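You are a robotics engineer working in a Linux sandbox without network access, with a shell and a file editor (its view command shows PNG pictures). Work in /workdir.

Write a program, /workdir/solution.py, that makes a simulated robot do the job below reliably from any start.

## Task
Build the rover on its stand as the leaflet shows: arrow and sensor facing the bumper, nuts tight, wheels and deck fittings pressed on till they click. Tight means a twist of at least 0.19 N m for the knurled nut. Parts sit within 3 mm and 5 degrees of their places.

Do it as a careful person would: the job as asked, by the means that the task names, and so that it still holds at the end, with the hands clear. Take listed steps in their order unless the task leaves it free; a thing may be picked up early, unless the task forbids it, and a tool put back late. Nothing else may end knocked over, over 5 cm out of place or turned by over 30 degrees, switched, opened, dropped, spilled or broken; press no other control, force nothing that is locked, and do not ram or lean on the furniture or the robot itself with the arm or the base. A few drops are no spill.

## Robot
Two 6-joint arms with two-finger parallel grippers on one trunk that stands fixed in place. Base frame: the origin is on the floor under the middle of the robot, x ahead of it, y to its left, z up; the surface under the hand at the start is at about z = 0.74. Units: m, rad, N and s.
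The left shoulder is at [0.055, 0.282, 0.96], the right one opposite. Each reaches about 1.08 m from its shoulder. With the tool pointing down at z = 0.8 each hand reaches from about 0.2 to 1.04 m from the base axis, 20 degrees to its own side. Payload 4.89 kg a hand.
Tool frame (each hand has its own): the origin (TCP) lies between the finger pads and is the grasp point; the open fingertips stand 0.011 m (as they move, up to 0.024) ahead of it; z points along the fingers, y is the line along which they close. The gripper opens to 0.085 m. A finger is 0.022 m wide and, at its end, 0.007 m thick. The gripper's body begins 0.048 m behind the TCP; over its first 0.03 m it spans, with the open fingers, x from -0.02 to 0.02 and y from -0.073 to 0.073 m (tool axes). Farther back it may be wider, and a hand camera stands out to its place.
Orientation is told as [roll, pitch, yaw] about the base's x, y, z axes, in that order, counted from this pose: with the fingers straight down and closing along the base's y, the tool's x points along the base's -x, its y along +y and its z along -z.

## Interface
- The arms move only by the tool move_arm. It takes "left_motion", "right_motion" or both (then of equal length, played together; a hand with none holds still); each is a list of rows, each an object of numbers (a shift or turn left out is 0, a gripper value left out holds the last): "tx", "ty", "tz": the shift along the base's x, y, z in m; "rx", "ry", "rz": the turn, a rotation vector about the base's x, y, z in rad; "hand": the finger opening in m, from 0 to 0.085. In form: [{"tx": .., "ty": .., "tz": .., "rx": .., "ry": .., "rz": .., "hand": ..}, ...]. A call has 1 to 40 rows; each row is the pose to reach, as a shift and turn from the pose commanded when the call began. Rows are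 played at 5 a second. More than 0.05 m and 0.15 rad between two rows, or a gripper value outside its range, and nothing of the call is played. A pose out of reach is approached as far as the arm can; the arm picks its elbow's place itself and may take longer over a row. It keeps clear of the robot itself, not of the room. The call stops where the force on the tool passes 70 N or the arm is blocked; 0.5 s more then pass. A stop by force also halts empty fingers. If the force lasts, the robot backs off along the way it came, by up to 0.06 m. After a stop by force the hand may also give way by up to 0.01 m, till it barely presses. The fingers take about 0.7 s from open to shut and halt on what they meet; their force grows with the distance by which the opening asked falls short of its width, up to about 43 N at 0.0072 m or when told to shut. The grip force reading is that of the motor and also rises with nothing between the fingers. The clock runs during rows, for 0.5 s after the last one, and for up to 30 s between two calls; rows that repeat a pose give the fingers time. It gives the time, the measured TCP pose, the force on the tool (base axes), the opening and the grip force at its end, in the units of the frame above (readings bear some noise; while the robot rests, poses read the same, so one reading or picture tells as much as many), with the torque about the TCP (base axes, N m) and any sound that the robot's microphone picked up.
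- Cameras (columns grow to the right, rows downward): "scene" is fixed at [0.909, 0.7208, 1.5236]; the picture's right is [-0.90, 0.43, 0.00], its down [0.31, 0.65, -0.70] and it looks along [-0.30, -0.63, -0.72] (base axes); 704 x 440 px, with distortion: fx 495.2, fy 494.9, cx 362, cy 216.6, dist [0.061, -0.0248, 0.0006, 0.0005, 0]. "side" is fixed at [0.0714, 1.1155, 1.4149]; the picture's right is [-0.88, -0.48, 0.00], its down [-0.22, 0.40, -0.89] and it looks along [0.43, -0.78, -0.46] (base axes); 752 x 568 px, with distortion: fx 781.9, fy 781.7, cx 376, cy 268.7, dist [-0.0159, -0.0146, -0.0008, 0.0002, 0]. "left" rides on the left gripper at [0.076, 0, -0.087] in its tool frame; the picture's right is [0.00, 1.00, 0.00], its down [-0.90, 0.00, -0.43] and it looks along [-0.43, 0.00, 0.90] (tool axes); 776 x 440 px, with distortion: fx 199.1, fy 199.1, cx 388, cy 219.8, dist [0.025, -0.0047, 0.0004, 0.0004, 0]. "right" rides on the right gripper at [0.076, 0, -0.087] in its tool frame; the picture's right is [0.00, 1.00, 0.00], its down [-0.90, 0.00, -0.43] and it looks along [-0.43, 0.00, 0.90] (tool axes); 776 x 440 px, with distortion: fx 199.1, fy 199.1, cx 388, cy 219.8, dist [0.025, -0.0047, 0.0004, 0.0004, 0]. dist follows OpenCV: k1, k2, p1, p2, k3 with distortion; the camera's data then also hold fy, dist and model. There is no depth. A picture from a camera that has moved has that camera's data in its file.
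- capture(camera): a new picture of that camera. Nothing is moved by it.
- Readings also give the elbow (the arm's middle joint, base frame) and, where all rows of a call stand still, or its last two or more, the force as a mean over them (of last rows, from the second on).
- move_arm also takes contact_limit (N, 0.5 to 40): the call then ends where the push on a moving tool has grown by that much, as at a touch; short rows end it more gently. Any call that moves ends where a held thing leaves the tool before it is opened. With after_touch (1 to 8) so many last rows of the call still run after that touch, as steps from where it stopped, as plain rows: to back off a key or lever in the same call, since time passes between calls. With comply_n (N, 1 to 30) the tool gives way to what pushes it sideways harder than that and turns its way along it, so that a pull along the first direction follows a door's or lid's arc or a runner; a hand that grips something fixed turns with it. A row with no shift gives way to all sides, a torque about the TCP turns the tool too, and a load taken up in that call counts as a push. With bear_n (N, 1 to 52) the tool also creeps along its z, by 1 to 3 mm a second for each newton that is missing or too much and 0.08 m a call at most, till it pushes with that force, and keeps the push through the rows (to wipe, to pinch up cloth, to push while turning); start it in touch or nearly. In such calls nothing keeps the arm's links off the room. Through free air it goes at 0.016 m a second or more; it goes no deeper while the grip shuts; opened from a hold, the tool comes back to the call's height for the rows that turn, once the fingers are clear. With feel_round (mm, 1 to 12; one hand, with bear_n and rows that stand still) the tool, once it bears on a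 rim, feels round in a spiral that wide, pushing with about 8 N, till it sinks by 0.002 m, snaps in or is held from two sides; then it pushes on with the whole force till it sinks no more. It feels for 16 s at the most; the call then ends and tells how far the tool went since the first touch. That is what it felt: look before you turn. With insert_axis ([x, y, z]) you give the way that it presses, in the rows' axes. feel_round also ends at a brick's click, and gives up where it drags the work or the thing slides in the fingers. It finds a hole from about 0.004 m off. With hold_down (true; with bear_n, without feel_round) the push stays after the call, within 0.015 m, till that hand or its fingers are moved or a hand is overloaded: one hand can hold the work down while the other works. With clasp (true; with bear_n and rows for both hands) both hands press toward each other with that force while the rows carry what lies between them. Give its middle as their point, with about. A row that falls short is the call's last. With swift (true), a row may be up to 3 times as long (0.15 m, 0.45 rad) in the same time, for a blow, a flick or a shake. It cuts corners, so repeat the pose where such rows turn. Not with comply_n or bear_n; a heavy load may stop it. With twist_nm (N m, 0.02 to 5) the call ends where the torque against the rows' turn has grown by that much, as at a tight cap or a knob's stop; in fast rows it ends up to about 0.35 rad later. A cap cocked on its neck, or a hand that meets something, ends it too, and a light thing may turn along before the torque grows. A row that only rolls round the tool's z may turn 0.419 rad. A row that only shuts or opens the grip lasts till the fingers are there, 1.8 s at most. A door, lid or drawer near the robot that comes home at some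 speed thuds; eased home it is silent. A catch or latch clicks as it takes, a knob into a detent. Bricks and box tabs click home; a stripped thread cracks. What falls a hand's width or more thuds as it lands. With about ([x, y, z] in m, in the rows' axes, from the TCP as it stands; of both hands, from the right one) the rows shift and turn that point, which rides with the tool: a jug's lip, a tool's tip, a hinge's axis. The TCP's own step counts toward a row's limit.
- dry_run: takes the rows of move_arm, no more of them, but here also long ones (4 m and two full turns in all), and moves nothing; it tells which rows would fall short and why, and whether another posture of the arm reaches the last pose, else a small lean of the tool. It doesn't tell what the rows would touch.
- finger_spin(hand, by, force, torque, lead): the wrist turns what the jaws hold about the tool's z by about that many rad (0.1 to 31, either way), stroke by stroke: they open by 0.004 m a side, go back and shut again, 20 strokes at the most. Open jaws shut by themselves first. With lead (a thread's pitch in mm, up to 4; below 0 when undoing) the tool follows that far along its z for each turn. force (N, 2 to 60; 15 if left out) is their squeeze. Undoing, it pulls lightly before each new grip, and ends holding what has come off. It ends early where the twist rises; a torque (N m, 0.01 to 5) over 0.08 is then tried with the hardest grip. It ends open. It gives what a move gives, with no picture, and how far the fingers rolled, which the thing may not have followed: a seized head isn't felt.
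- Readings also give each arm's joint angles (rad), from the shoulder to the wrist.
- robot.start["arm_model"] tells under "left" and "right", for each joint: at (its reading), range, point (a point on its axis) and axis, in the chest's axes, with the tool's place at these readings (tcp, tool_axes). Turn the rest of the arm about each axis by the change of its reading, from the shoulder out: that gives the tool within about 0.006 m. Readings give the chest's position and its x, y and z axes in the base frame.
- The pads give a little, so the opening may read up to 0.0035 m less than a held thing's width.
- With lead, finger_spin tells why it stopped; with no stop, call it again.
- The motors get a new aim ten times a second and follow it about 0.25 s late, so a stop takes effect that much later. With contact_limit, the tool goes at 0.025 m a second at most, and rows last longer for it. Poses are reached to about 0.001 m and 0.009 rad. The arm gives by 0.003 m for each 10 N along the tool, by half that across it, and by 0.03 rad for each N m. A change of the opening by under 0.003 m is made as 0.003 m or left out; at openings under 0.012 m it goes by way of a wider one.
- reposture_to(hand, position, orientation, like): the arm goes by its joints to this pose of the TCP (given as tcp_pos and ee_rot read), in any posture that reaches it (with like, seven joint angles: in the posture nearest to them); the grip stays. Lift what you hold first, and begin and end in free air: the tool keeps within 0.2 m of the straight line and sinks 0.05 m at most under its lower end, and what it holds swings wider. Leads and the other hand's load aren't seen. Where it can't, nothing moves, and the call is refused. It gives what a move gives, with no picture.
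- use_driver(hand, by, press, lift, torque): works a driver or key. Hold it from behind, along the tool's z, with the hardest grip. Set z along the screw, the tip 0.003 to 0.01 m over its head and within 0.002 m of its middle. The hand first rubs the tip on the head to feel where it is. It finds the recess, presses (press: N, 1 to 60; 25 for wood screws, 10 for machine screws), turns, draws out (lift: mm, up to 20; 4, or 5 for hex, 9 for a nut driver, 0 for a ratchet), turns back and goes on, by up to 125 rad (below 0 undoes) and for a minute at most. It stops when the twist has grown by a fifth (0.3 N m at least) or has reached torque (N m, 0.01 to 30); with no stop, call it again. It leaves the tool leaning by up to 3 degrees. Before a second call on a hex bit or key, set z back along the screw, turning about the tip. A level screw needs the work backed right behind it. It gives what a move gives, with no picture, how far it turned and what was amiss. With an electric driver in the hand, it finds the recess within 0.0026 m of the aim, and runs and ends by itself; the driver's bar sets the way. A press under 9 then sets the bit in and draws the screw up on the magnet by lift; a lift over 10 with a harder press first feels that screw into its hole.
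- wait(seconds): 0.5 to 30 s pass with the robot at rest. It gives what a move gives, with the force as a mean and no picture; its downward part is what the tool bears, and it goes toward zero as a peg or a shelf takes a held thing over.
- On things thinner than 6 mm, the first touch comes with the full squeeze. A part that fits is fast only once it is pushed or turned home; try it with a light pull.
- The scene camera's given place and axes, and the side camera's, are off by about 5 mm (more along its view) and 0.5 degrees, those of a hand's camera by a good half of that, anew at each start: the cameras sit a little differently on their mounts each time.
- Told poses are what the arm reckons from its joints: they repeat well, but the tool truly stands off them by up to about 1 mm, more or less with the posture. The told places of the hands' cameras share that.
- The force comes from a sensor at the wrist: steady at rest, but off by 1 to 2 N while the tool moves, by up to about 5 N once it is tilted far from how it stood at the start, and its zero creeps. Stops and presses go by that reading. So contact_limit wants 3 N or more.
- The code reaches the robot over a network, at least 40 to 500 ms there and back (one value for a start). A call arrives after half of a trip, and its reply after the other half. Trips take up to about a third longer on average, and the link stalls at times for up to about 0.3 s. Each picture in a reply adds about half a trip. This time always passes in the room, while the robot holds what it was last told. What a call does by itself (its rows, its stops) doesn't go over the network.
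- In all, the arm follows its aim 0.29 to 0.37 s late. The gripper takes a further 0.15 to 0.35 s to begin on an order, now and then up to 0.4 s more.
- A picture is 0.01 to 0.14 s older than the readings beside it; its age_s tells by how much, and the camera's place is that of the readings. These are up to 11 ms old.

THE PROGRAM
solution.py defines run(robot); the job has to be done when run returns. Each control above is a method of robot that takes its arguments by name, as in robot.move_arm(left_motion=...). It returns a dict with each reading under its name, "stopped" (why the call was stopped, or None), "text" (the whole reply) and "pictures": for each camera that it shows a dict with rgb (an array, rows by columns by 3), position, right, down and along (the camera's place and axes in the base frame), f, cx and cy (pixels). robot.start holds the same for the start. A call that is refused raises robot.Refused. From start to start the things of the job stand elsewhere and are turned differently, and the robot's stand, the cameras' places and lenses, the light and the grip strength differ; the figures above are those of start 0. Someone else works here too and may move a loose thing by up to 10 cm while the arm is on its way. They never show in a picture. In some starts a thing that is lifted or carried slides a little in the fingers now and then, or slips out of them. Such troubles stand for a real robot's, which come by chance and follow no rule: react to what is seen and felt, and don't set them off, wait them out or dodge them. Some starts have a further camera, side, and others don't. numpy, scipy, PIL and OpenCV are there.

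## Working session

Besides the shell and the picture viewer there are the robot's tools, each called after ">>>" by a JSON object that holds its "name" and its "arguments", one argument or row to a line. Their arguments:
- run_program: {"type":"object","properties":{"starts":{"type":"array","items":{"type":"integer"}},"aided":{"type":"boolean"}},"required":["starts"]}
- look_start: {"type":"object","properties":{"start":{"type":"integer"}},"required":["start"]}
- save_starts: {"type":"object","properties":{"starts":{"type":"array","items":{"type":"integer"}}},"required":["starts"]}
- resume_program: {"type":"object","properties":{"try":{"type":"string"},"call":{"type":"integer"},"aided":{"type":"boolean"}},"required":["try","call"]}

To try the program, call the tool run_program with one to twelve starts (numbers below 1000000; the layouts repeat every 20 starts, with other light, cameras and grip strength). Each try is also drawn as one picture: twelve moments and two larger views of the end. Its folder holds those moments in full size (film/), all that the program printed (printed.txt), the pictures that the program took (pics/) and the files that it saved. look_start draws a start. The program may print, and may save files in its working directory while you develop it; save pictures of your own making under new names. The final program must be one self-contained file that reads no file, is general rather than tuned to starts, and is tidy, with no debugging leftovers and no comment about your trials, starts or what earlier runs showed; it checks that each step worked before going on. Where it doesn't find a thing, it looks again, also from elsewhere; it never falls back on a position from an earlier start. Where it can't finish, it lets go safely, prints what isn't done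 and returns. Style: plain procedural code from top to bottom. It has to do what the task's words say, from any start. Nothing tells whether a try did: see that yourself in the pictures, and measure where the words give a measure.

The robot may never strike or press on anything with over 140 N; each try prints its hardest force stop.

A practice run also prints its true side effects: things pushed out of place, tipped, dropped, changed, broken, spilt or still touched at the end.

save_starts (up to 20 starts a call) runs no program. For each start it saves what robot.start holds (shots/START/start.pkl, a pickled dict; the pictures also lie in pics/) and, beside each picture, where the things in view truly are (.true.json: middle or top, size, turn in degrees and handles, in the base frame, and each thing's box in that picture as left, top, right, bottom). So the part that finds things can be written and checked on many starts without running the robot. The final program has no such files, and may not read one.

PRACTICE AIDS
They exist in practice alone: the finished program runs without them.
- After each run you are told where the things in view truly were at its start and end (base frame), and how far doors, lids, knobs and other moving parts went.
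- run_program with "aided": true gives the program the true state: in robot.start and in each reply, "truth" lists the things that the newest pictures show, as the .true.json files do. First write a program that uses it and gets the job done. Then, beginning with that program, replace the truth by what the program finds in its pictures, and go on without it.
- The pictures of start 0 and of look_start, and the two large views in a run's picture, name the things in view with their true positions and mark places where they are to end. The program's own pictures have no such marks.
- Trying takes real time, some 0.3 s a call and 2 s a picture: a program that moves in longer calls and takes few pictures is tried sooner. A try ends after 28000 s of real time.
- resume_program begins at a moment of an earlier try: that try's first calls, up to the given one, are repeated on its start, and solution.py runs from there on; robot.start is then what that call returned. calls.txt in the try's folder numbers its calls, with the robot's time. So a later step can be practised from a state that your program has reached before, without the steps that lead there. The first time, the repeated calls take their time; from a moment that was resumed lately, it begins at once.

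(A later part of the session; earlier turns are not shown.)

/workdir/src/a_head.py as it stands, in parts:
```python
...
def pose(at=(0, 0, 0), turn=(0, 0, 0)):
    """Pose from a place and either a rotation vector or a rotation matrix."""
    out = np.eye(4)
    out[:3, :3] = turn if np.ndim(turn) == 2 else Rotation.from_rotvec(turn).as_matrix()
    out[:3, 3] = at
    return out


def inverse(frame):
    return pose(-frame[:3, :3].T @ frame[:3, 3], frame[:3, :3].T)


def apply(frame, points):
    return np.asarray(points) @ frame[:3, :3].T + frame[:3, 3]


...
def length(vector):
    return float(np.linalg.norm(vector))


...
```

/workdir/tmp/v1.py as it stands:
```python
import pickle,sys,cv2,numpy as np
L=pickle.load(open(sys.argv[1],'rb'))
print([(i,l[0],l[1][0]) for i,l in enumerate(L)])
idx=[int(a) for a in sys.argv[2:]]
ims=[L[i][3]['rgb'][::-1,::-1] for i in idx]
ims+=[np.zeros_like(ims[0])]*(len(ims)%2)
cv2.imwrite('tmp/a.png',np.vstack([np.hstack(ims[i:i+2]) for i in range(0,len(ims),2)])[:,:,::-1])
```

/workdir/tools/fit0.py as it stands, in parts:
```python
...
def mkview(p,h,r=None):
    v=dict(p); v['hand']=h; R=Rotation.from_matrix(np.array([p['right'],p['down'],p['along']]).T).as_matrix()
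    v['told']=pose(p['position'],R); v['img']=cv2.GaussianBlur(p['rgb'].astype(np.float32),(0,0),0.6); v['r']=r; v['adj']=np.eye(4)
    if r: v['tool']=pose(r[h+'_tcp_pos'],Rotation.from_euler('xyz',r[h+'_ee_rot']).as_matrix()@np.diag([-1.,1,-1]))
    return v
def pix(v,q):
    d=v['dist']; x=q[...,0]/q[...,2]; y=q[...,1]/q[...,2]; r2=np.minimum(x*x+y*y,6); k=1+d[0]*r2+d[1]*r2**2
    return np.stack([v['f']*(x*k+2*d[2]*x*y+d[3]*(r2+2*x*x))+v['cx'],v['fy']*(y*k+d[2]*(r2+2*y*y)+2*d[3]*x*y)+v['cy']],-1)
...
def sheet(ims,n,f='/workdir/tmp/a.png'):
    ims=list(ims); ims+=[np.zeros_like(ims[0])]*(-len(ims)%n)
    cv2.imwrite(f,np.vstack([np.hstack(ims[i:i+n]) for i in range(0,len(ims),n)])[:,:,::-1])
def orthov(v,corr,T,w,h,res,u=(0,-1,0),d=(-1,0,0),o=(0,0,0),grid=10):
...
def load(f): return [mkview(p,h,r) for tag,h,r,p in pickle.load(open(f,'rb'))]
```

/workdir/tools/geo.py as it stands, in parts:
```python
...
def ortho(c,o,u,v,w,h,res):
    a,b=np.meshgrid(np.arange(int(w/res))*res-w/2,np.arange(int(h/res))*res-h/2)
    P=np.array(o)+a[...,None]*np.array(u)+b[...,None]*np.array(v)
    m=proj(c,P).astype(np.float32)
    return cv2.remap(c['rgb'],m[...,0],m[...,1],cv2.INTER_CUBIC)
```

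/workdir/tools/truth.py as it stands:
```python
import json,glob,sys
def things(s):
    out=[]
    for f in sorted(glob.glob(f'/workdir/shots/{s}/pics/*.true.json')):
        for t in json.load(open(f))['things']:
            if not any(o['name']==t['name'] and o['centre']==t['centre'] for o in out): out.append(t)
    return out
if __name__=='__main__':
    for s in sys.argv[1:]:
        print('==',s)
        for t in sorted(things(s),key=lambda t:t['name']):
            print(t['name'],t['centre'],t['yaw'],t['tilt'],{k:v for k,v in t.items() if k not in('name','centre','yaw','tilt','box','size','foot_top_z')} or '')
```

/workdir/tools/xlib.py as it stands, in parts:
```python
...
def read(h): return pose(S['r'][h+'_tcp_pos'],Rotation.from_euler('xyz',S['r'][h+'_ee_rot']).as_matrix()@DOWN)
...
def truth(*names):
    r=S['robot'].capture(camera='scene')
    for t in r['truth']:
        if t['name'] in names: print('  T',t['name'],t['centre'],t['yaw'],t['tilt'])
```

View /workdir/tmp/a.png

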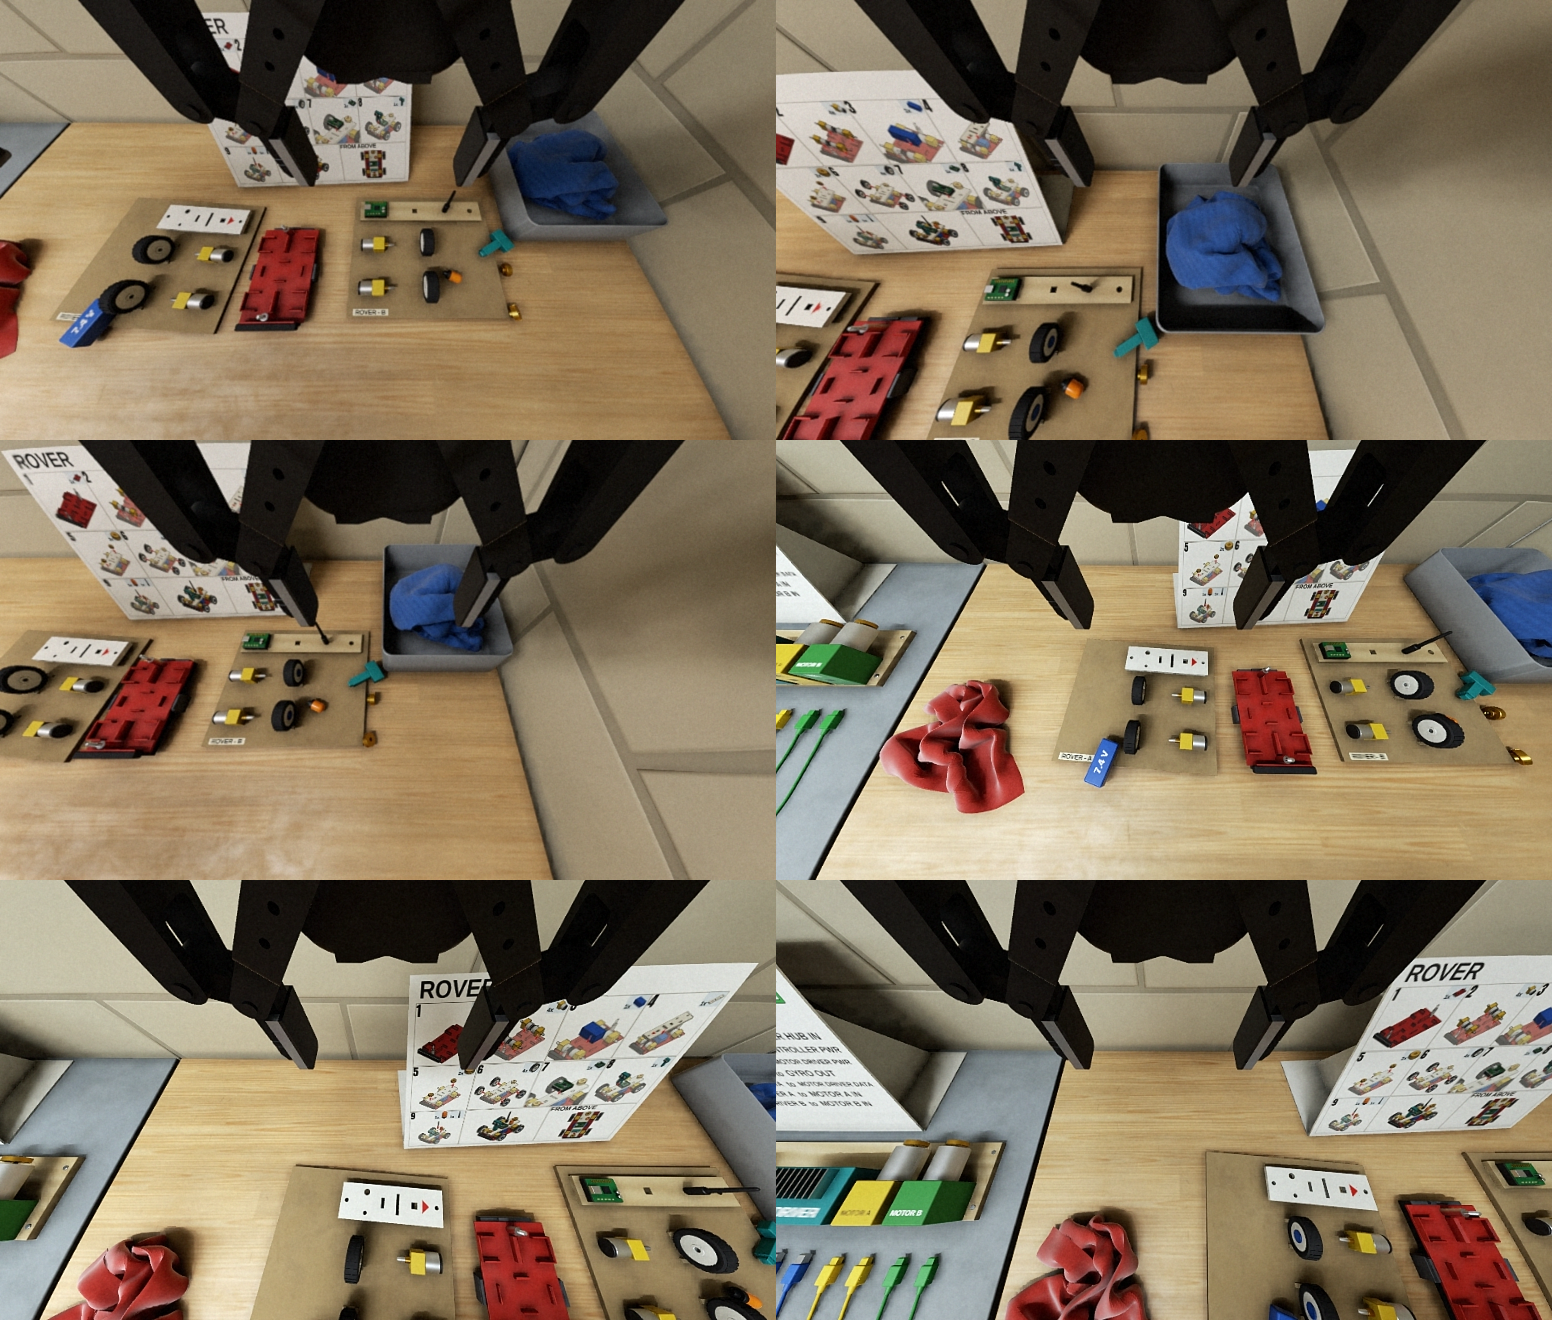

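```bash
cd /workdir; cat > tmp/col1.py <<'E'
exec(open('tools/fit0.py').read())
import truth
def wood(v,x,y):
    P=np.stack(np.meshgrid(np.arange(*x,0.005),np.arange(*y,0.005),[0.74]),-1).reshape(-1,3)
    q=apply(inverse(v['told']),P); u=pix(v,q); k=(q[:,2]>0.03)&(u[:,0]>8)&(u[:,0]<768)&(u[:,1]>2)&(u[:,1]<250)
    if k.sum()<50: return None
    u=u[k].round().astype(int); return np.median(v['rgb'][u[:,1],u[:,0]],0)
for s in (12,13,14,17):
    V=load(f'runs/011_start{s}/log.pkl'); A=[t for t in truth.things(s) if t['name']=='stub antenna'][0]['centre']
    for i,v in enumerate(V):
        w=wood(v,(A[0]-0.36,A[0]-0.29),(A[1]+0.1,A[1]+0.5))
        if w is not None and i%2==0: print(s,i,v['hand'][0],w,v['rgb'].mean().round(),end=' | ')
    print()
for s in range(20):
    S=pickle.load(open(f'shots/{s}/start.pkl','rb')); A=[t for t in truth.things(s) if t['name']=='stub antenna'][0]['centre']
    print(s,A,[wood(mkview(S['pictures'][h],h),(A[0]-0.36,A[0]-0.29),(A[1]+0.1,A[1]+0.5)) for h in('left','right')],S['left_tcp_pos'],S['right_tcp_pos'])
E
python3 tmp/col1.py; python3 tmp/v1.py runs/011_start12/log.pkl 9 12 19 20 26 29 32 35 >/dev/null
```

```text
12 0 l [195. 156. 102.] 112.0 | 12 2 r [199. 162. 114.] 99.0 | 12 6 l [193. 152.  96.] 108.0 | 12 10 r [211. 171. 116.] 106.0 | 12 14 r [181. 136.  80.] 103.0 | 12 22 r [238. 204. 156.] 79.0 | 12 28 r [213. 180. 135.] 92.0 | 12 34 r [231. 193. 145.] 103.0 | 12 38 l [169. 127.  79.] 99.0 | 12 42 l [197. 170. 132.] 106.0 | 12 48 l [168. 128.  78.] 105.0 | 
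13 0 l [167.  138.   90.5] 99.0 | 13 2 r [193. 157. 114.] 105.0 | 13 4 l [160. 133.  89.] 96.0 | 13 6 r [209. 169. 118.] 116.0 | 13 10 r [199.5 154.   97. ] 118.0 | 13 16 r [187. 157. 120.] 89.0 | 13 20 r [197. 164. 124.] 90.0 | 13 22 r [208. 174. 132.] 79.0 | 13 24 r [174. 143. 107.] 84.0 | 13 28 r [204. 171. 129.] 70.0 | 13 32 l [158. 130.  86.] 93.0 | 13 36 l [183. 166. 135.] 107.0 | 13 42 l [173. 146.  96.] 103.0 | 
14 0 l [171. 142.  96.] 113.0 | 14 2 r [164. 136. 100.] 102.0 | 14 4 r [180. 151. 116.] 108.0 | 14 8 l [169. 142.  95.] 123.0 | 14 10 r [231. 208. 173.] 129.0 | 14 14 r [205. 177. 130.] 113.0 | 14 20 r [209.  185.  151.5] 102.0 | 14 24 r [210. 189. 159.] 102.0 | 14 30 r [220. 198. 167.] 100.0 | 14 36 r [209. 188. 156.] 90.0 | 14 38 l [176. 143.  93.] 126.0 | 14 42 l [183. 156. 110.] 116.0 | 14 48 l [179. 149. 100.] 118.0 | 
17 0 l [175. 152. 113.] 111.0 | 17 2 r [190. 169. 139.] 113.0 | 17 6 l [193. 170. 128.] 123.0 | 17 10 r [200. 181. 147.] 111.0 | 17 14 r [179. 154. 111.] 114.0 | 17 22 r [209. 191. 163.] 119.0 | 17 28 r [213. 198. 174.] 108.0 | 17 34 r [195.  180.  159.5] 93.0 | 17 38 l [181. 154. 113.] 114.0 | 17 42 l [191. 181. 162.] 122.0 | 17 48 l [177. 151. 108.] 122.0 | 
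0 [0.788, -0.24, 0.794] [array([160., 124.,  77.]), array([185., 156., 111.])] [0.5966, 0.2678, 1.0155] [0.5352, -0.1666, 1.0281]
1 [0.738, -0.34, 0.794] [array([193., 145.,  86.]), array([190., 164., 122.])] [0.5916, 0.1483, 1.0418] [0.6519, -0.4363, 1.0041]
2 [0.838, -0.19, 0.794] [array([197., 162., 108.]), array([168., 145., 110.])] [0.5003, 0.2539, 1.0863] [0.6285, -0.2538, 1.0418]
3 [0.838, -0.29, 0.794] [array([221., 193., 136.]), array([204., 189., 148.])] [0.5209, 0.2067, 1.0904] [0.6211, -0.2388, 1.0966]
4 [0.789, -0.331, 0.794] [array([200., 166., 113.]), array([194., 168., 132.])] [0.5518, 0.0979, 1.0834] [0.5941, -0.3994, 1.0558]
5 [0.838, -0.29, 0.794] [array([205., 157.,  99.]), array([153. , 127.5,  94. ])] [0.5981, 0.2425, 1.0605] [0.6316, -0.2973, 1.0332]
6 [0.788, -0.19, 0.794] [array([194., 166., 113.]), array([173., 156., 122.])] [0.6654, 0.3375, 1.08] [0.5253, -0.1961, 1.052]
7 [0.788, -0.29, 0.794] [array([187., 152., 101.]), array([182., 150., 110.])] [0.5921, 0.2517, 1.0664] [0.5817, -0.2445, 1.0589]
8 [0.738, -0.24, 0.794] [array([198., 179., 137.]), array([189., 168., 144.])] [0.5161, 0.2174, 1.0593] [0.6496, -0.1795, 1.0692]
9 [0.888, -0.39, 0.794] [array([170., 140.,  93.]), array([239., 196., 140.])] [0.6464, 0.2121, 1.0027] [0.5991, -0.3726, 1.0076]
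10 [0.74, -0.277, 0.794] [array([154., 118.,  78.]), None] [0.5231, 0.2011, 1.0954] [0.6757, -0.2908, 1.0235]
11 [0.838, -0.29, 0.794] [array([198., 171., 123.]), array([200., 182., 152.])] [0.6615, 0.2938, 1.0065] [0.6536, -0.2789, 1.0643]
12 [0.788, -0.29, 0.794] [array([190., 152.,  98.]), array([207. , 165. , 112.5])] [0.5455, 0.1301, 1.0785] [0.5689, -0.2644, 1.1024]
13 [0.888, -0.24, 0.794] [array([164., 136.,  89.]), array([201., 166., 122.])] [0.5221, 0.2044, 1.1019] [0.6894, -0.3206, 1.0648]
14 [0.788, -0.19, 0.794] [array([181., 151., 103.]), None] [0.7128, 0.3705, 1.0078] [0.7157, -0.2858, 1.0022]
15 [0.838, -0.24, 0.794] [array([181.5, 155. , 113. ]), array([206., 178., 139.])] [0.5966, 0.2713, 1.0522] [0.5331, -0.1728, 1.1024]
16 [0.838, -0.29, 0.794] [array([210.5, 165. , 111. ]), array([202., 171., 127.])] [0.5942, 0.2659, 1.0654] [0.5797, -0.2535, 1.0294]
17 [0.738, -0.34, 0.794] [array([196., 172., 128.]), None] [0.6103, 0.1444, 1.0554] [0.6786, -0.3529, 1.0095]
18 [0.888, -0.34, 0.794] [array([176.5, 145. , 101. ]), array([200. , 170. , 125.5])] [0.6594, 0.1428, 1.0242] [0.6035, -0.2869, 1.0324]
19 [0.838, -0.34, 0.794] [array([174.5, 153. , 114. ]), array([177., 157., 133.])] [0.5468, 0.1223, 1.0875] [0.6622, -0.3283, 1.0224]
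```

View /workdir/tmp/a.png

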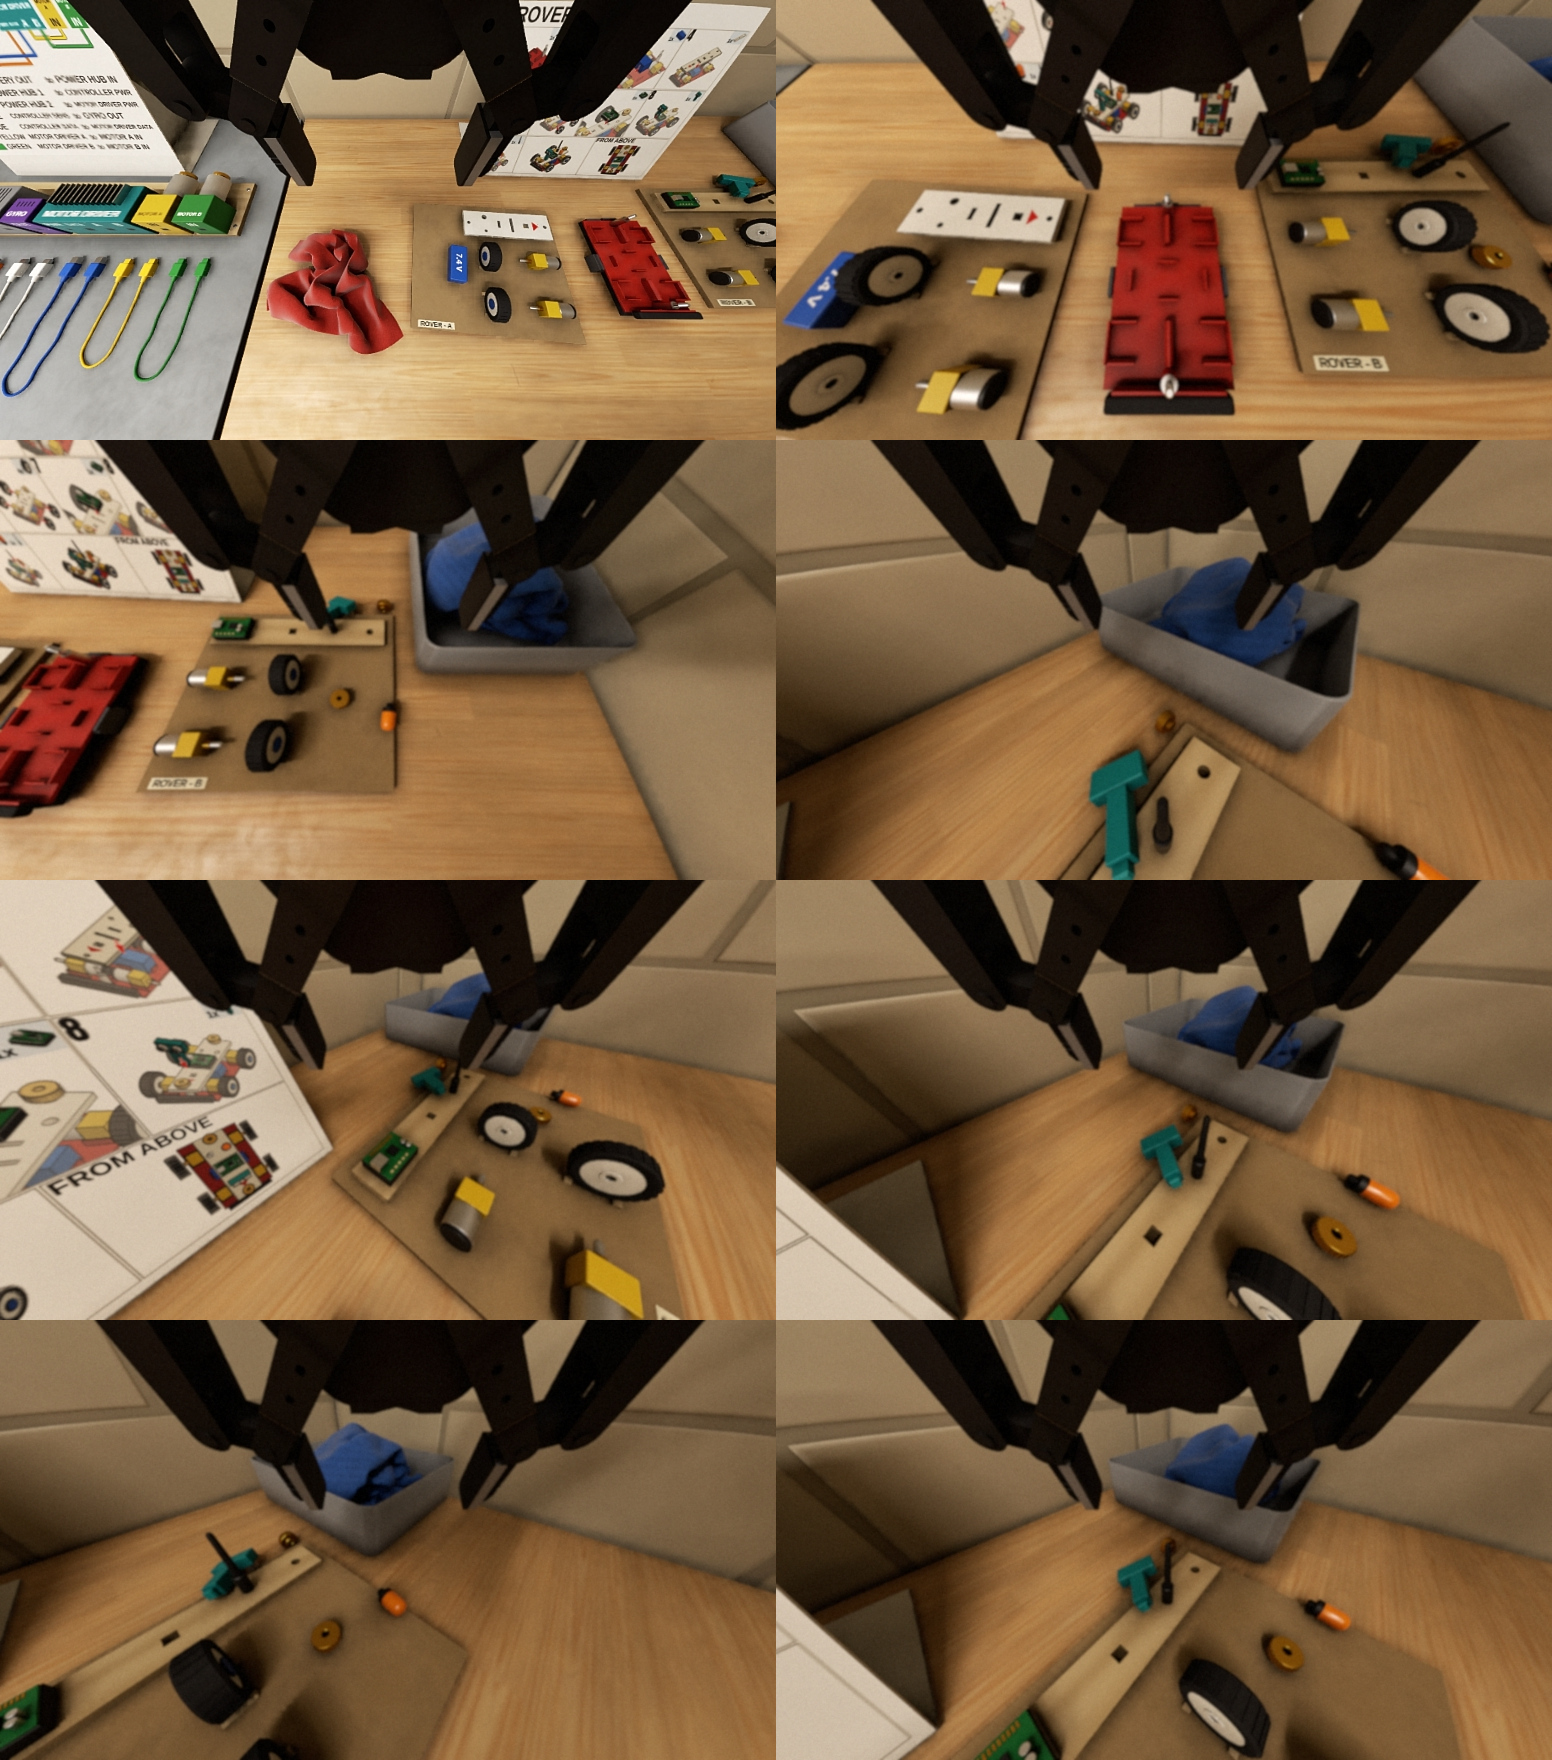

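```bash
cd /workdir; cat > tmp/or1.py <<'E'
import sys; sys.path.insert(0,'tools')
import geo,truth,pickle,cv2,numpy as np
ims=[]
for s in range(20):
    S=pickle.load(open(f'shots/{s}/start.pkl','rb')); A=[t for t in truth.things(s) if t['name']=='stub antenna'][0]['centre']
    im=geo.ortho(S['pictures']['scene'],(A[0]+0.02,A[1]+0.27,0.745),(0,-1,0),(-1,0,0),1.4,0.7,0.0036).copy()
    cv2.putText(im,f'{s} {A[0]} {A[1]}',(3,188),0,0.45,(255,255,0),1); ims.append(im)
cv2.imwrite('tmp/a.png',np.vstack([np.hstack(ims[i:i+4]) for i in range(0,20,4)])[:,:,::-1])
E
python3 tmp/or1.py
```

```text
(no output)
```

View /workdir/tmp/a.png

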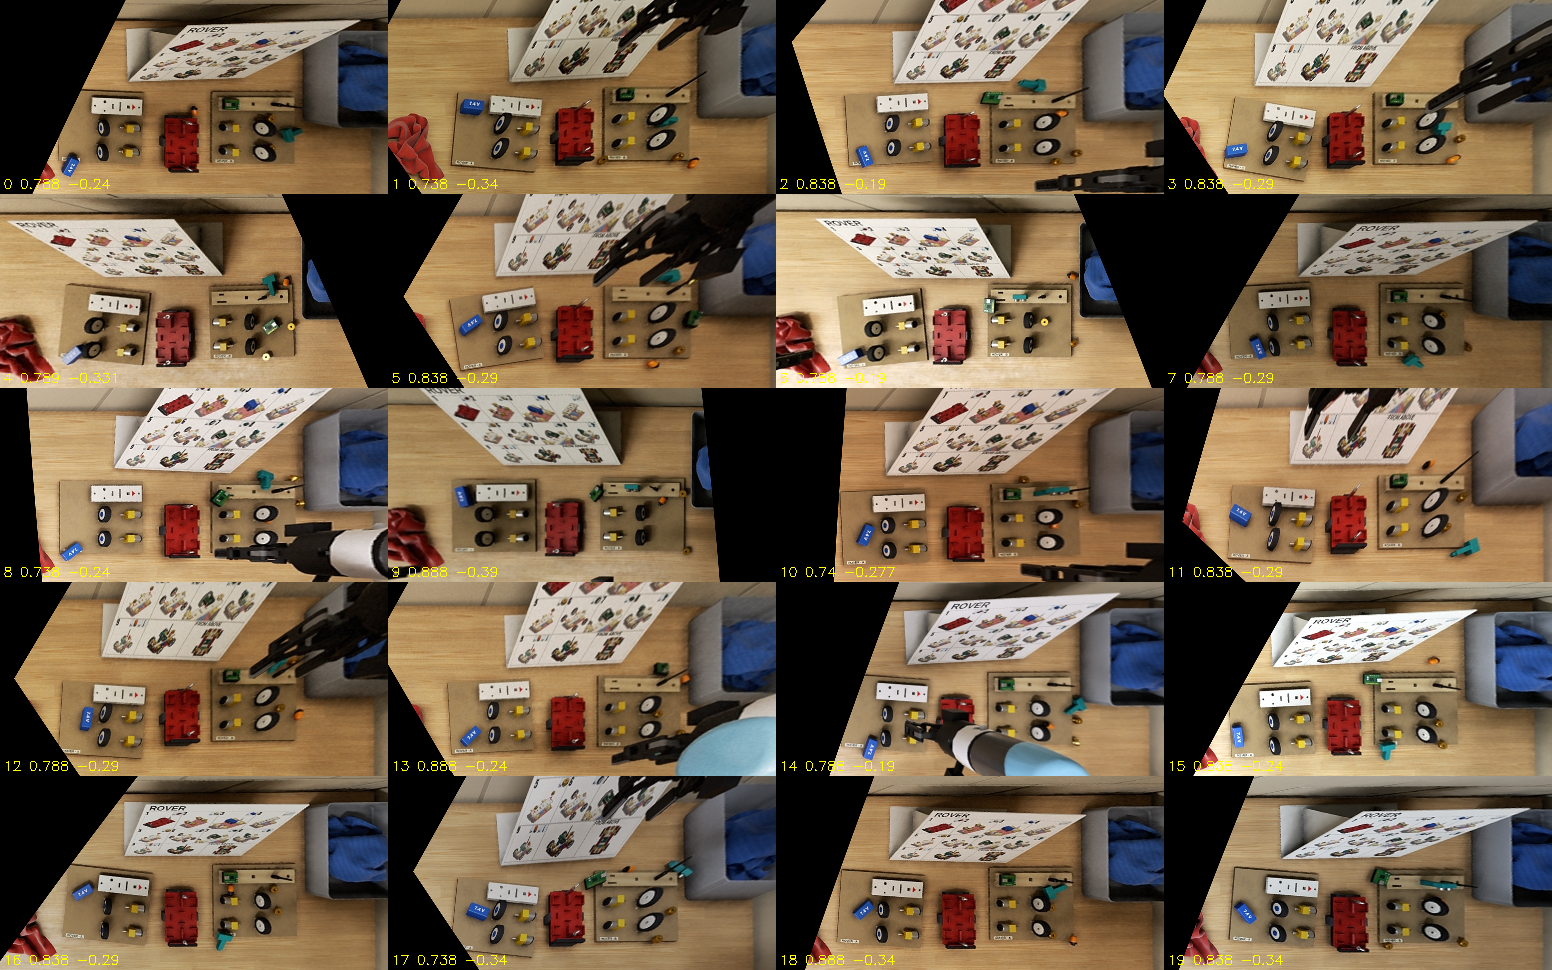

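```bash
cd /workdir; cat > tmp/or2.py <<'E'
exec(open('tools/fit0.py').read())
V=load('runs/011_start14/log.pkl'); corr={'left':np.eye(4),'right':np.eye(4)}
def gridded(v,z,c,w=600,h=600,res=0.8):
    im=orthov(v,corr,pose((c[0],c[1],z)),w,h,res,grid=0).copy()
    for k in range(-20,30):
        x=(c[0]*1000+h/2-k*50)/res
        if 0<x<h/res: cv2.line(im,(0,int(x)),(8,int(x)),(0,255,255)); cv2.putText(im,str(k*50),(10,int(x)+4),0,0.4,(0,255,255))
        y=(c[1]*1000+w/2-k*50)/res
        if 0<y<w/res: cv2.line(im,(int(y),0),(int(y),8),(0,255,255)); cv2.putText(im,str(k*50),(int(y)-12,20),0,0.35,(0,255,255))
    for a in np.arange(-20,30)*50:
        for b in np.arange(-20,30)*50:
            cv2.circle(im,(int((c[1]*1000+w/2-b)/res),int((c[0]*1000+h/2-a)/res)),1,(0,255,255),-1)
    return im
sheet([gridded(V[3],0.74,(0.85,-0.25),620,620),gridded(V[3],0.82,(0.85,-0.25),620,620),gridded(V[4],0.74,(0.6,-0.25),620,620),gridded(V[6],0.74,(0.85,0.3),620,620)],2)
print([v['position'] for v in V[2:9]])
E
python3 tmp/or2.py
```

```text
[array([ 0.57, -0.06,  1.16]), array([ 0.74, -0.33,  1.16]), array([ 0.55, -0.33,  1.15]), array([0.57, 0.34, 1.16]), array([0.77, 0.34, 1.16]), array([0.74, 0.61, 1.16]), array([0.55, 0.61, 1.16])]
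```

View /workdir/tmp/a.png

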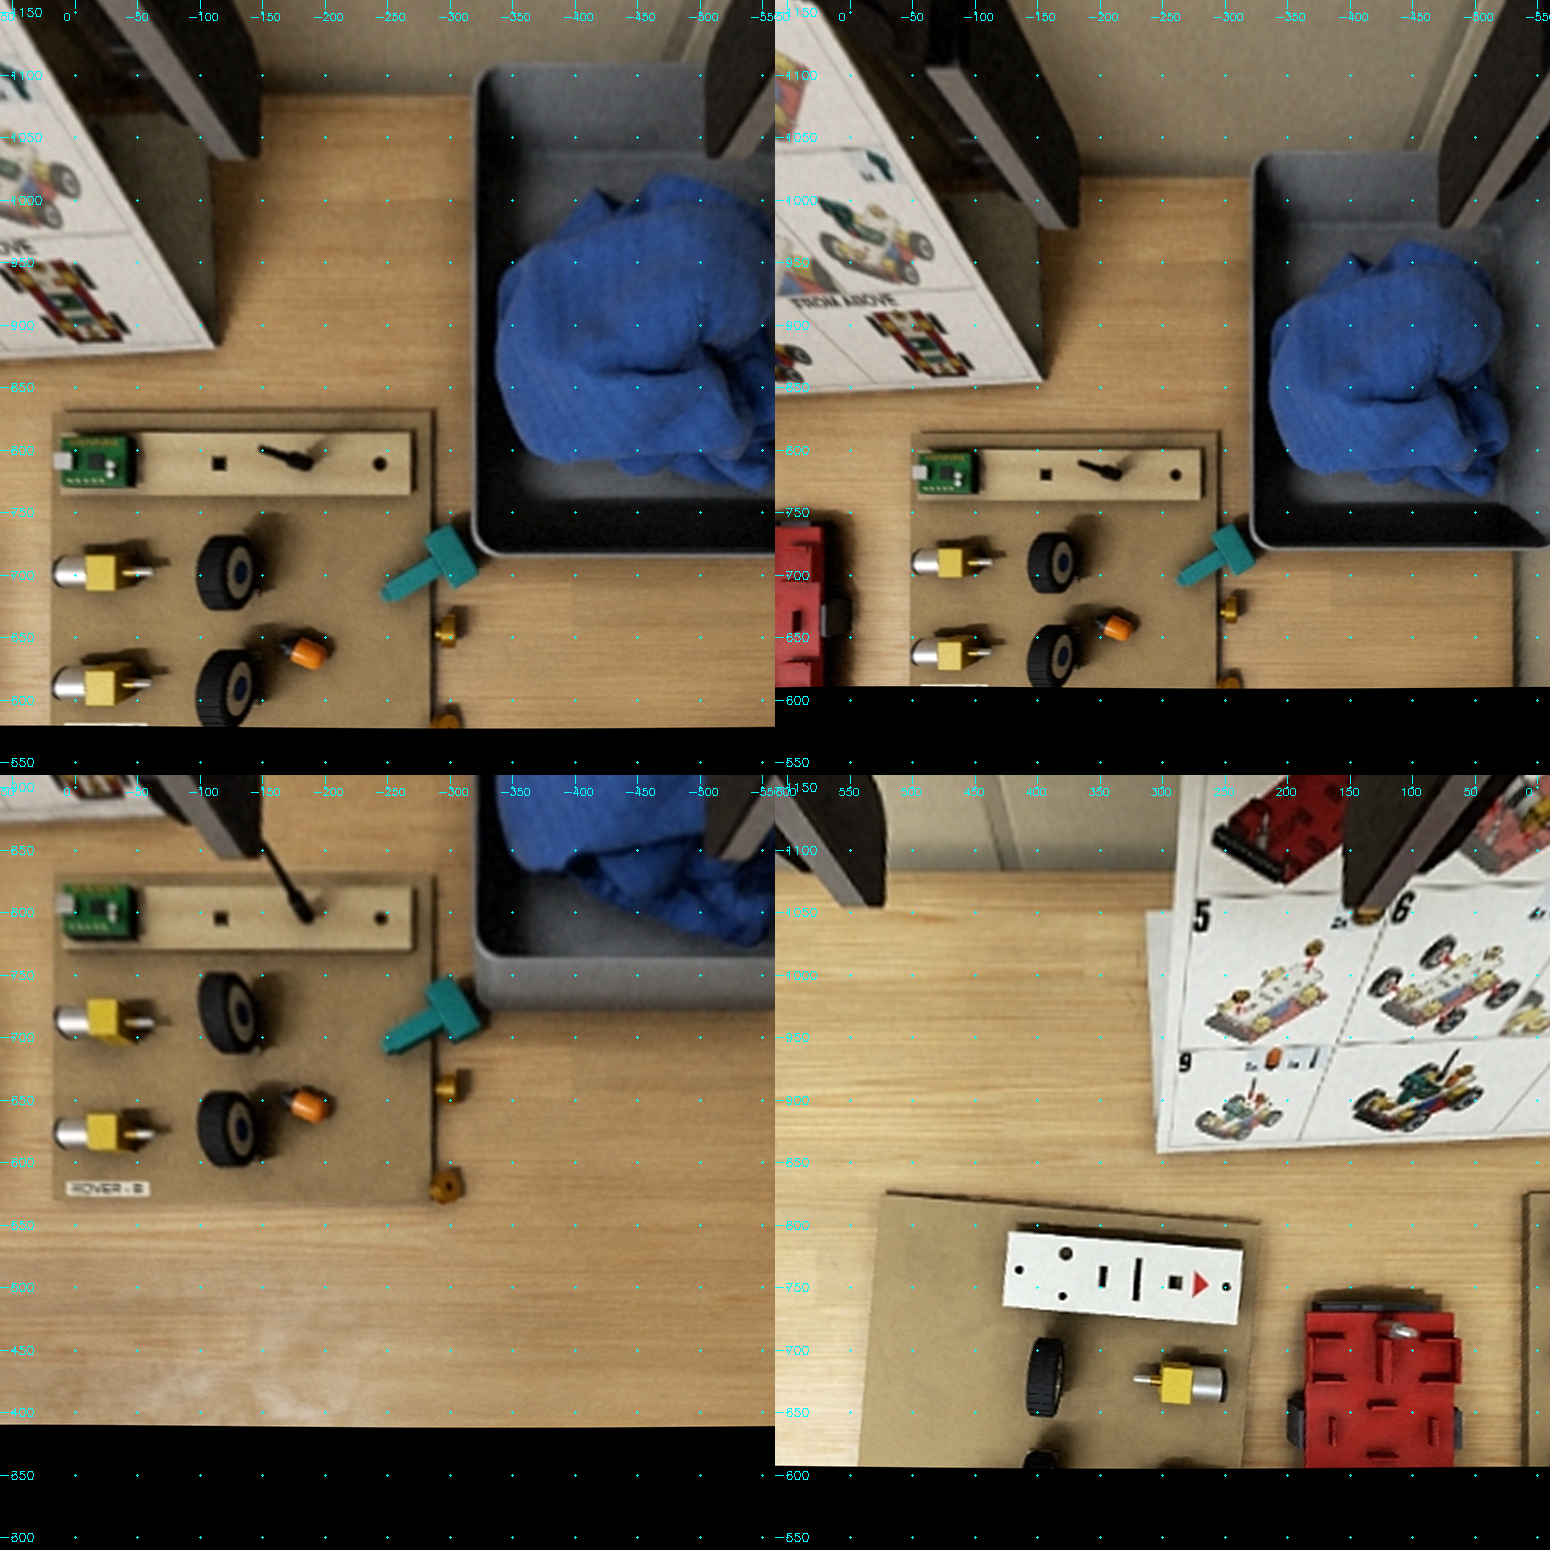

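```bash
cd /workdir; cat > tmp/nut1.py <<'E'
exec(open('tools/fit0.py').read())
import truth
ims=[]
for s,f in ((14,'runs/011_start14'),(17,'runs/011_start17'),(13,'runs/011_start13'),(6,'runs/004_start6')):
    L=pickle.load(open(f+'/log.pkl','rb')); V=load(f+'/log.pkl')
    for t in truth.things(s):
        if t['name']!='knurled nut': continue
        print(s,t['centre'],t['tilt'],t['yaw'],t['size'])
        c=[]
        for v in V:
            q=apply(inverse(v['told']),t['centre']); u=pix(v,q)
            if q[2]>0 and 20<u[0]<756 and 20<u[1]<200: c.append((length(q),u,v))
        c.sort(key=lambda a:a[0])
        for d,u,v in (c+c)[:4]:
            k=190/(0.045*199/d); M=np.array([[k,0,95-k*u[0]],[0,k,95-k*u[1]]])
            ims.append(cv2.warpAffine(v['rgb'],M,(190,190),flags=cv2.INTER_CUBIC)[::-1,::-1])
sheet(ims,8)
E
python3 tmp/nut1.py; ls pics start0/pics runs/004_start6/pics | head -20
```

```text
14 [0.579, -0.294, 0.75] 50 -112.0 [0.025, 0.025, 0.015]
14 [0.657, -0.297, 0.752] 90 1.0 [0.025, 0.025, 0.015]
17 [0.521, -0.344, 0.756] 0 -74.0 [0.025, 0.025, 0.015]
17 [0.622, -0.394, 0.756] 0 146.0 [0.025, 0.025, 0.015]
13 [0.713, -0.322, 0.756] 0 -76.0 [0.025, 0.025, 0.015]
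13 [0.784, -0.24, 0.756] 0 -145.0 [0.025, 0.025, 0.015]
6 [0.698, -0.193, 0.756] 0 118.0 [0.025, 0.025, 0.015]
6 [0.621, -0.294, 0.751] 54 48.0 [0.025, 0.025, 0.015]
pics:

runs/004_start6/pics:
000_left.json
000_left.png
000_right.json
000_right.png
000_scene.json
000_scene.png
000_side.json
000_side.png
012_left.json
012_left.png
014_left.json
014_left.png
016_left.json
016_left.png
019_left.json
019_left.png
021_left.json
```

View /workdir/tmp/a.png

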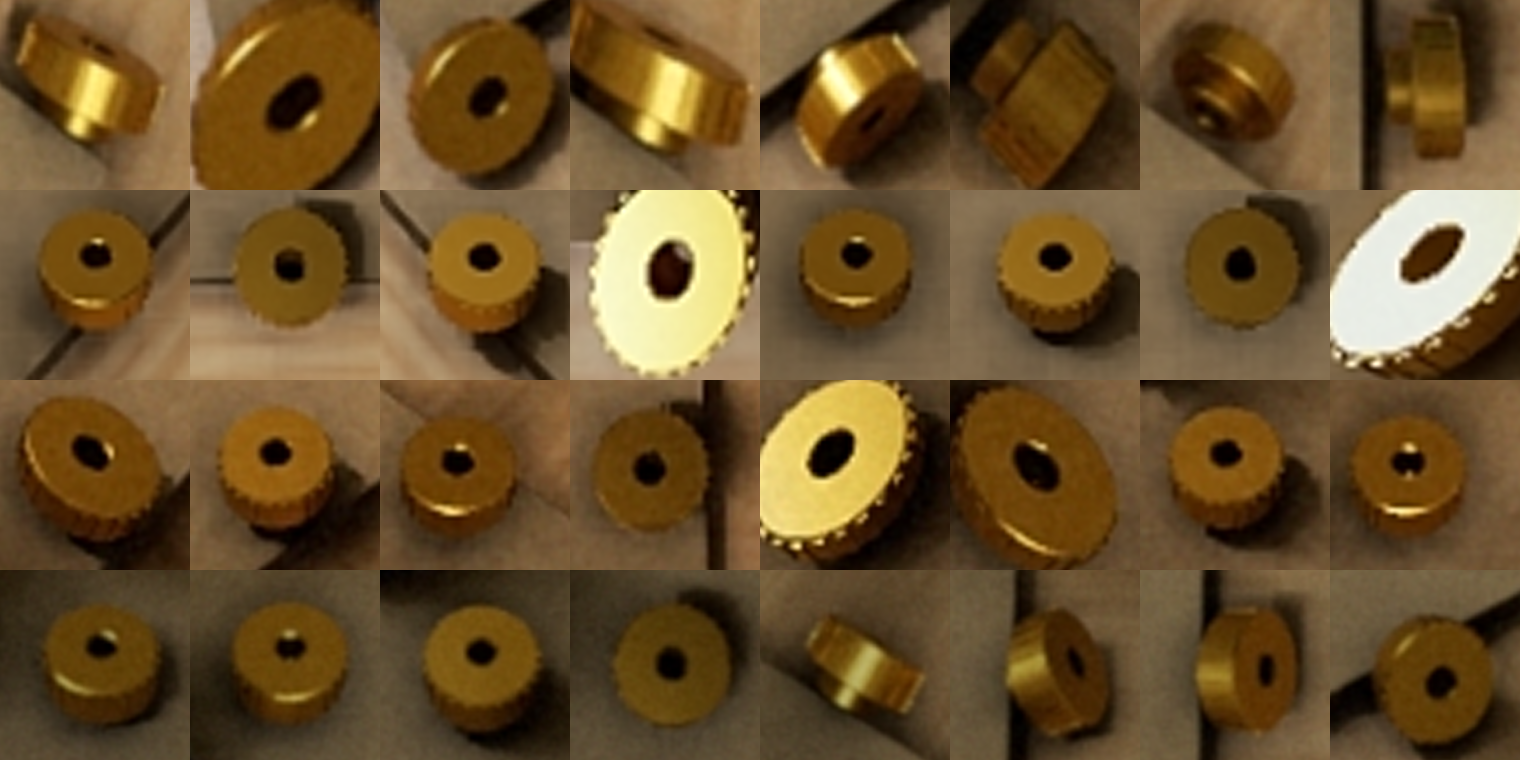

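```bash
cd /workdir; cat > tmp/cam1.py <<'E'
exec(open('tools/fit0.py').read())
for s in range(20):
    S=pickle.load(open(f'shots/{s}/start.pkl','rb')); o=[]
    for h in('left','right'):
        p=S['pictures'][h]; v=mkview(p,h,S); M=inverse(v['tool'])@v['told']
        o+=[M[:3,3]*1000,np.round(np.degrees(np.arcsin(M[0,2])),2),p['f'],p['cx'],p['cy'],p['rgb'].shape[:2],p['dist'][:2]*100]
    print(s,*o,S['chest position'],len(S['pictures']))
E
python3 tmp/cam1.py | cut -c1-210
```

```text
0 [ 75.5   0.2 -86.7] -25.48 199.1 388.0 219.8 (440, 776) [ 2.5  -0.47] [ 76.4   0.8 -85.5] -25.49 199.1 388.0 219.8 (440, 776) [ 2.5  -0.47] [0.0001, 0.0, 0.96] 4
1 [ 75.6   0.7 -86.9] -25.41 199.1 388.0 219.8 (440, 776) [ 2.5  -0.47] [ 77.    0.8 -85.3] -25.44 199.1 388.0 219.8 (440, 776) [ 2.5  -0.47] [-0.0001, -0.0001, 0.9601] 4
2 [ 77.2   -0.15 -86.8 ] -25.58 199.1 388.0 219.8 (440, 776) [ 2.5  -0.47] [ 75.8  -0.9 -85.2] -25.57 199.1 388.0 219.8 (440, 776) [ 2.5  -0.47] [0.0001, 0.0001, 0.96] 4
3 [ 75.9    0.75 -86.5 ] -25.51 199.1 388.0 219.8 (440, 776) [ 2.5  -0.47] [ 77.2    0.85 -85.4 ] -25.52 199.1 388.0 219.8 (440, 776) [ 2.5  -0.47] [-0.0002, -0.0001, 0.9599] 4
4 [ 76.9  -0.8 -86.7] -25.54 199.1 388.0 219.8 (440, 776) [ 2.5  -0.47] [ 75.8  -0.6 -85.4] -25.52 199.1 388.0 219.8 (440, 776) [ 2.5  -0.47] [0.0, -0.0001, 0.96] 4
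5 [ 77.2    0.05 -86.8 ] -25.56 199.1 388.0 219.8 (440, 776) [ 2.5  -0.47] [ 76.4  -1.2 -85.3] -25.62 199.1 388.0 219.8 (440, 776) [ 2.5  -0.47] [-0.0003, 0.0, 0.96] 4
6 [ 77.   -0.5 -86.8] -25.52 199.1 388.0 219.8 (440, 776) [ 2.5  -0.47] [ 76.4  -0.9 -85.4] -25.57 199.1 388.0 219.8 (440, 776) [ 2.5  -0.47] [0.0001, -0.0001, 0.96] 4
7 [ 76.1   0.7 -87. ] -25.39 199.1 388.0 219.8 (440, 776) [ 2.5  -0.47] [ 77.5   0.5 -85.3] -25.46 199.1 388.0 219.8 (440, 776) [ 2.5  -0.47] [0.0001, -0.0001, 0.96] 4
8 [ 76.1    0.88 -86.9 ] -25.3 199.1 388.0 219.8 (440, 776) [ 2.5  -0.47] [ 77.8   0.3 -84.8] -25.35 199.1 388.0 219.8 (440, 776) [ 2.5  -0.47] [0.0001, 0.0001, 0.96] 4
9 [ 75.6   0.7 -86.6] -25.44 199.1 388.0 219.8 (440, 776) [ 2.5  -0.47] [ 77.1   0.7 -85. ] -25.49 199.1 388.0 219.8 (440, 776) [ 2.5  -0.47] [-0.0002, -0.0001, 0.9599] 4
10 [ 75.7   0.6 -86.8] -25.54 199.1 388.0 219.8 (440, 776) [ 2.5  -0.47] [ 76.9   1.  -85.2] -25.56 199.1 388.0 219.8 (440, 776) [ 2.5  -0.47] [-0.0001, -0.0, 0.9601] 4
11 [ 77.67   0.85 -85.94] -25.58 199.1 388.0 219.8 (440, 776) [ 2.5  -0.47] [ 77.2   0.7 -85.1] -25.54 199.1 388.0 219.8 (440, 776) [ 2.5  -0.47] [-0.0, 0.0002, 0.9601] 4
12 [ 77.    0.2 -86.8] -25.41 199.1 388.0 219.8 (440, 776) [ 2.5  -0.47] [ 76.8  -0.6 -85.4] -25.47 199.1 388.0 219.8 (440, 776) [ 2.5  -0.47] [0.0001, -0.0001, 0.9601] 4
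13 [ 76.    -0.53 -86.8 ] -25.49 199.1 388.0 219.8 (440, 776) [ 2.5  -0.47] [ 75.5   -0.05 -85.4 ] -25.56 199.1 388.0 219.8 (440, 776) [ 2.5  -0.47] [0.0, -0.0, 0.9599] 4
14 [ 77.    0.2 -86.6] -25.43 199.1 388.0 219.8 (440, 776) [ 2.5  -0.47] [ 76.43  -0.85 -85.65] -25.42 199.1 388.0 219.8 (440, 776) [ 2.5  -0.47] [-0.0001, 0.0, 0.9601] 4
15 [ 75.8   0.5 -87.1] -25.49 199.1 388.0 219.8 (440, 776) [ 2.5  -0.47] [ 76.6   0.8 -85.4] -25.44 199.1 388.0 219.8 (440, 776) [ 2.5  -0.47] [0.0001, 0.0, 0.9602] 4
16 [ 77.1    0.37 -86.7 ] -25.49 199.1 388.0 219.8 (440, 776) [ 2.5  -0.47] [ 77.31  -0.9  -85.28] -25.49 199.1 388.0 219.8 (440, 776) [ 2.5  -0.47] [0.0001, -0.0, 0.96] 4
17 [ 77.    -0.35 -86.9 ] -25.49 199.1 388.0 219.8 (440, 776) [ 2.5  -0.47] [ 75.83  -1.32 -84.85] -25.52 199.1 388.0 219.8 (440, 776) [ 2.5  -0.47] [0.0, -0.0002, 0.9602] 4
18 [ 75.93  -0.8  -86.75] -25.46 199.1 388.0 219.8 (440, 776) [ 2.5  -0.47] [ 75.3   0.7 -85.3] -25.49 199.1 388.0 219.8 (440, 776) [ 2.5  -0.47] [0.0002, 0.0001, 0.96] 4
19 [ 76.   -0.5 -86.7] -25.56 199.1 388.0 219.8 (440, 776) [ 2.5  -0.47] [ 75.87   0.2  -85.65] -25.52 199.1 388.0 219.8 (440, 776) [ 2.5  -0.47] [-0.0001, -0.0001, 0.96] 4
```

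```bash
cd /workdir; cat > tmp/cam2.py <<'E'
exec(open('tools/fit0.py').read())
for s in (12,13,14,17):
    V=load(f'runs/011_start{s}/log.pkl')
    for h in('left','right'):
        W=[v for v in V if v['hand']==h]
        A=np.vstack([np.c_[np.eye(3),v['told'][:3,:3]] for v in W]); b=np.concatenate([v['told'][:3,3]-v['tool'][:3,3] for v in W])
        x=np.linalg.lstsq(A,b,rcond=None)[0]; R=Rotation.from_matrix([v['tool'][:3,:3].T@v['told'][:3,:3] for v in W]).mean()
        print(s,h,x[:3]*1000,R.apply(x[3:])*1000,(A@x-b).reshape(-1,3).std(0)*1000,R.as_matrix()[:,2].round(4)*1000)
E
python3 tmp/cam2.py
```

```text
12 left [-0.61  0.15 -0.16] [ 76.32  -0.07 -86.8 ] [0.14 0.3  0.23] [-429.5    0.1  903.1]
12 right [-0.41 -0.78 -1.32] [ 76.34  -0.02 -86.81] [0.19 0.18 0.29] [-429.5   -0.2  903.1]
13 left [ 0.38 -0.6  -0.38] [ 76.22   0.05 -87.02] [0.14 0.19 0.24] [-430.5    0.7  902.6]
13 right [ 0.82  0.41 -1.29] [ 76.27  -0.13 -86.62] [0.15 0.25 0.21] [-430.6    0.4  902.6]
14 left [-0.7  -0.06 -0.48] [ 76.14   0.03 -87.19] [0.23 0.34 0.19] [-430.    -1.2  902.8]
14 right [-0.15 -0.81 -0.98] [ 76.35   0.01 -86.59] [0.17 0.23 0.22] [-429.7   -1.1  903. ]
17 left [-0.6  -0.68 -0.05] [ 76.4    0.01 -86.82] [0.21 0.15 0.28] [-430.5   -0.5  902.6]
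17 right [ 0.87 -1.04 -1.65] [ 76.46  -0.01 -86.77] [0.2  0.2  0.27] [-430.6   -1.   902.6]
```

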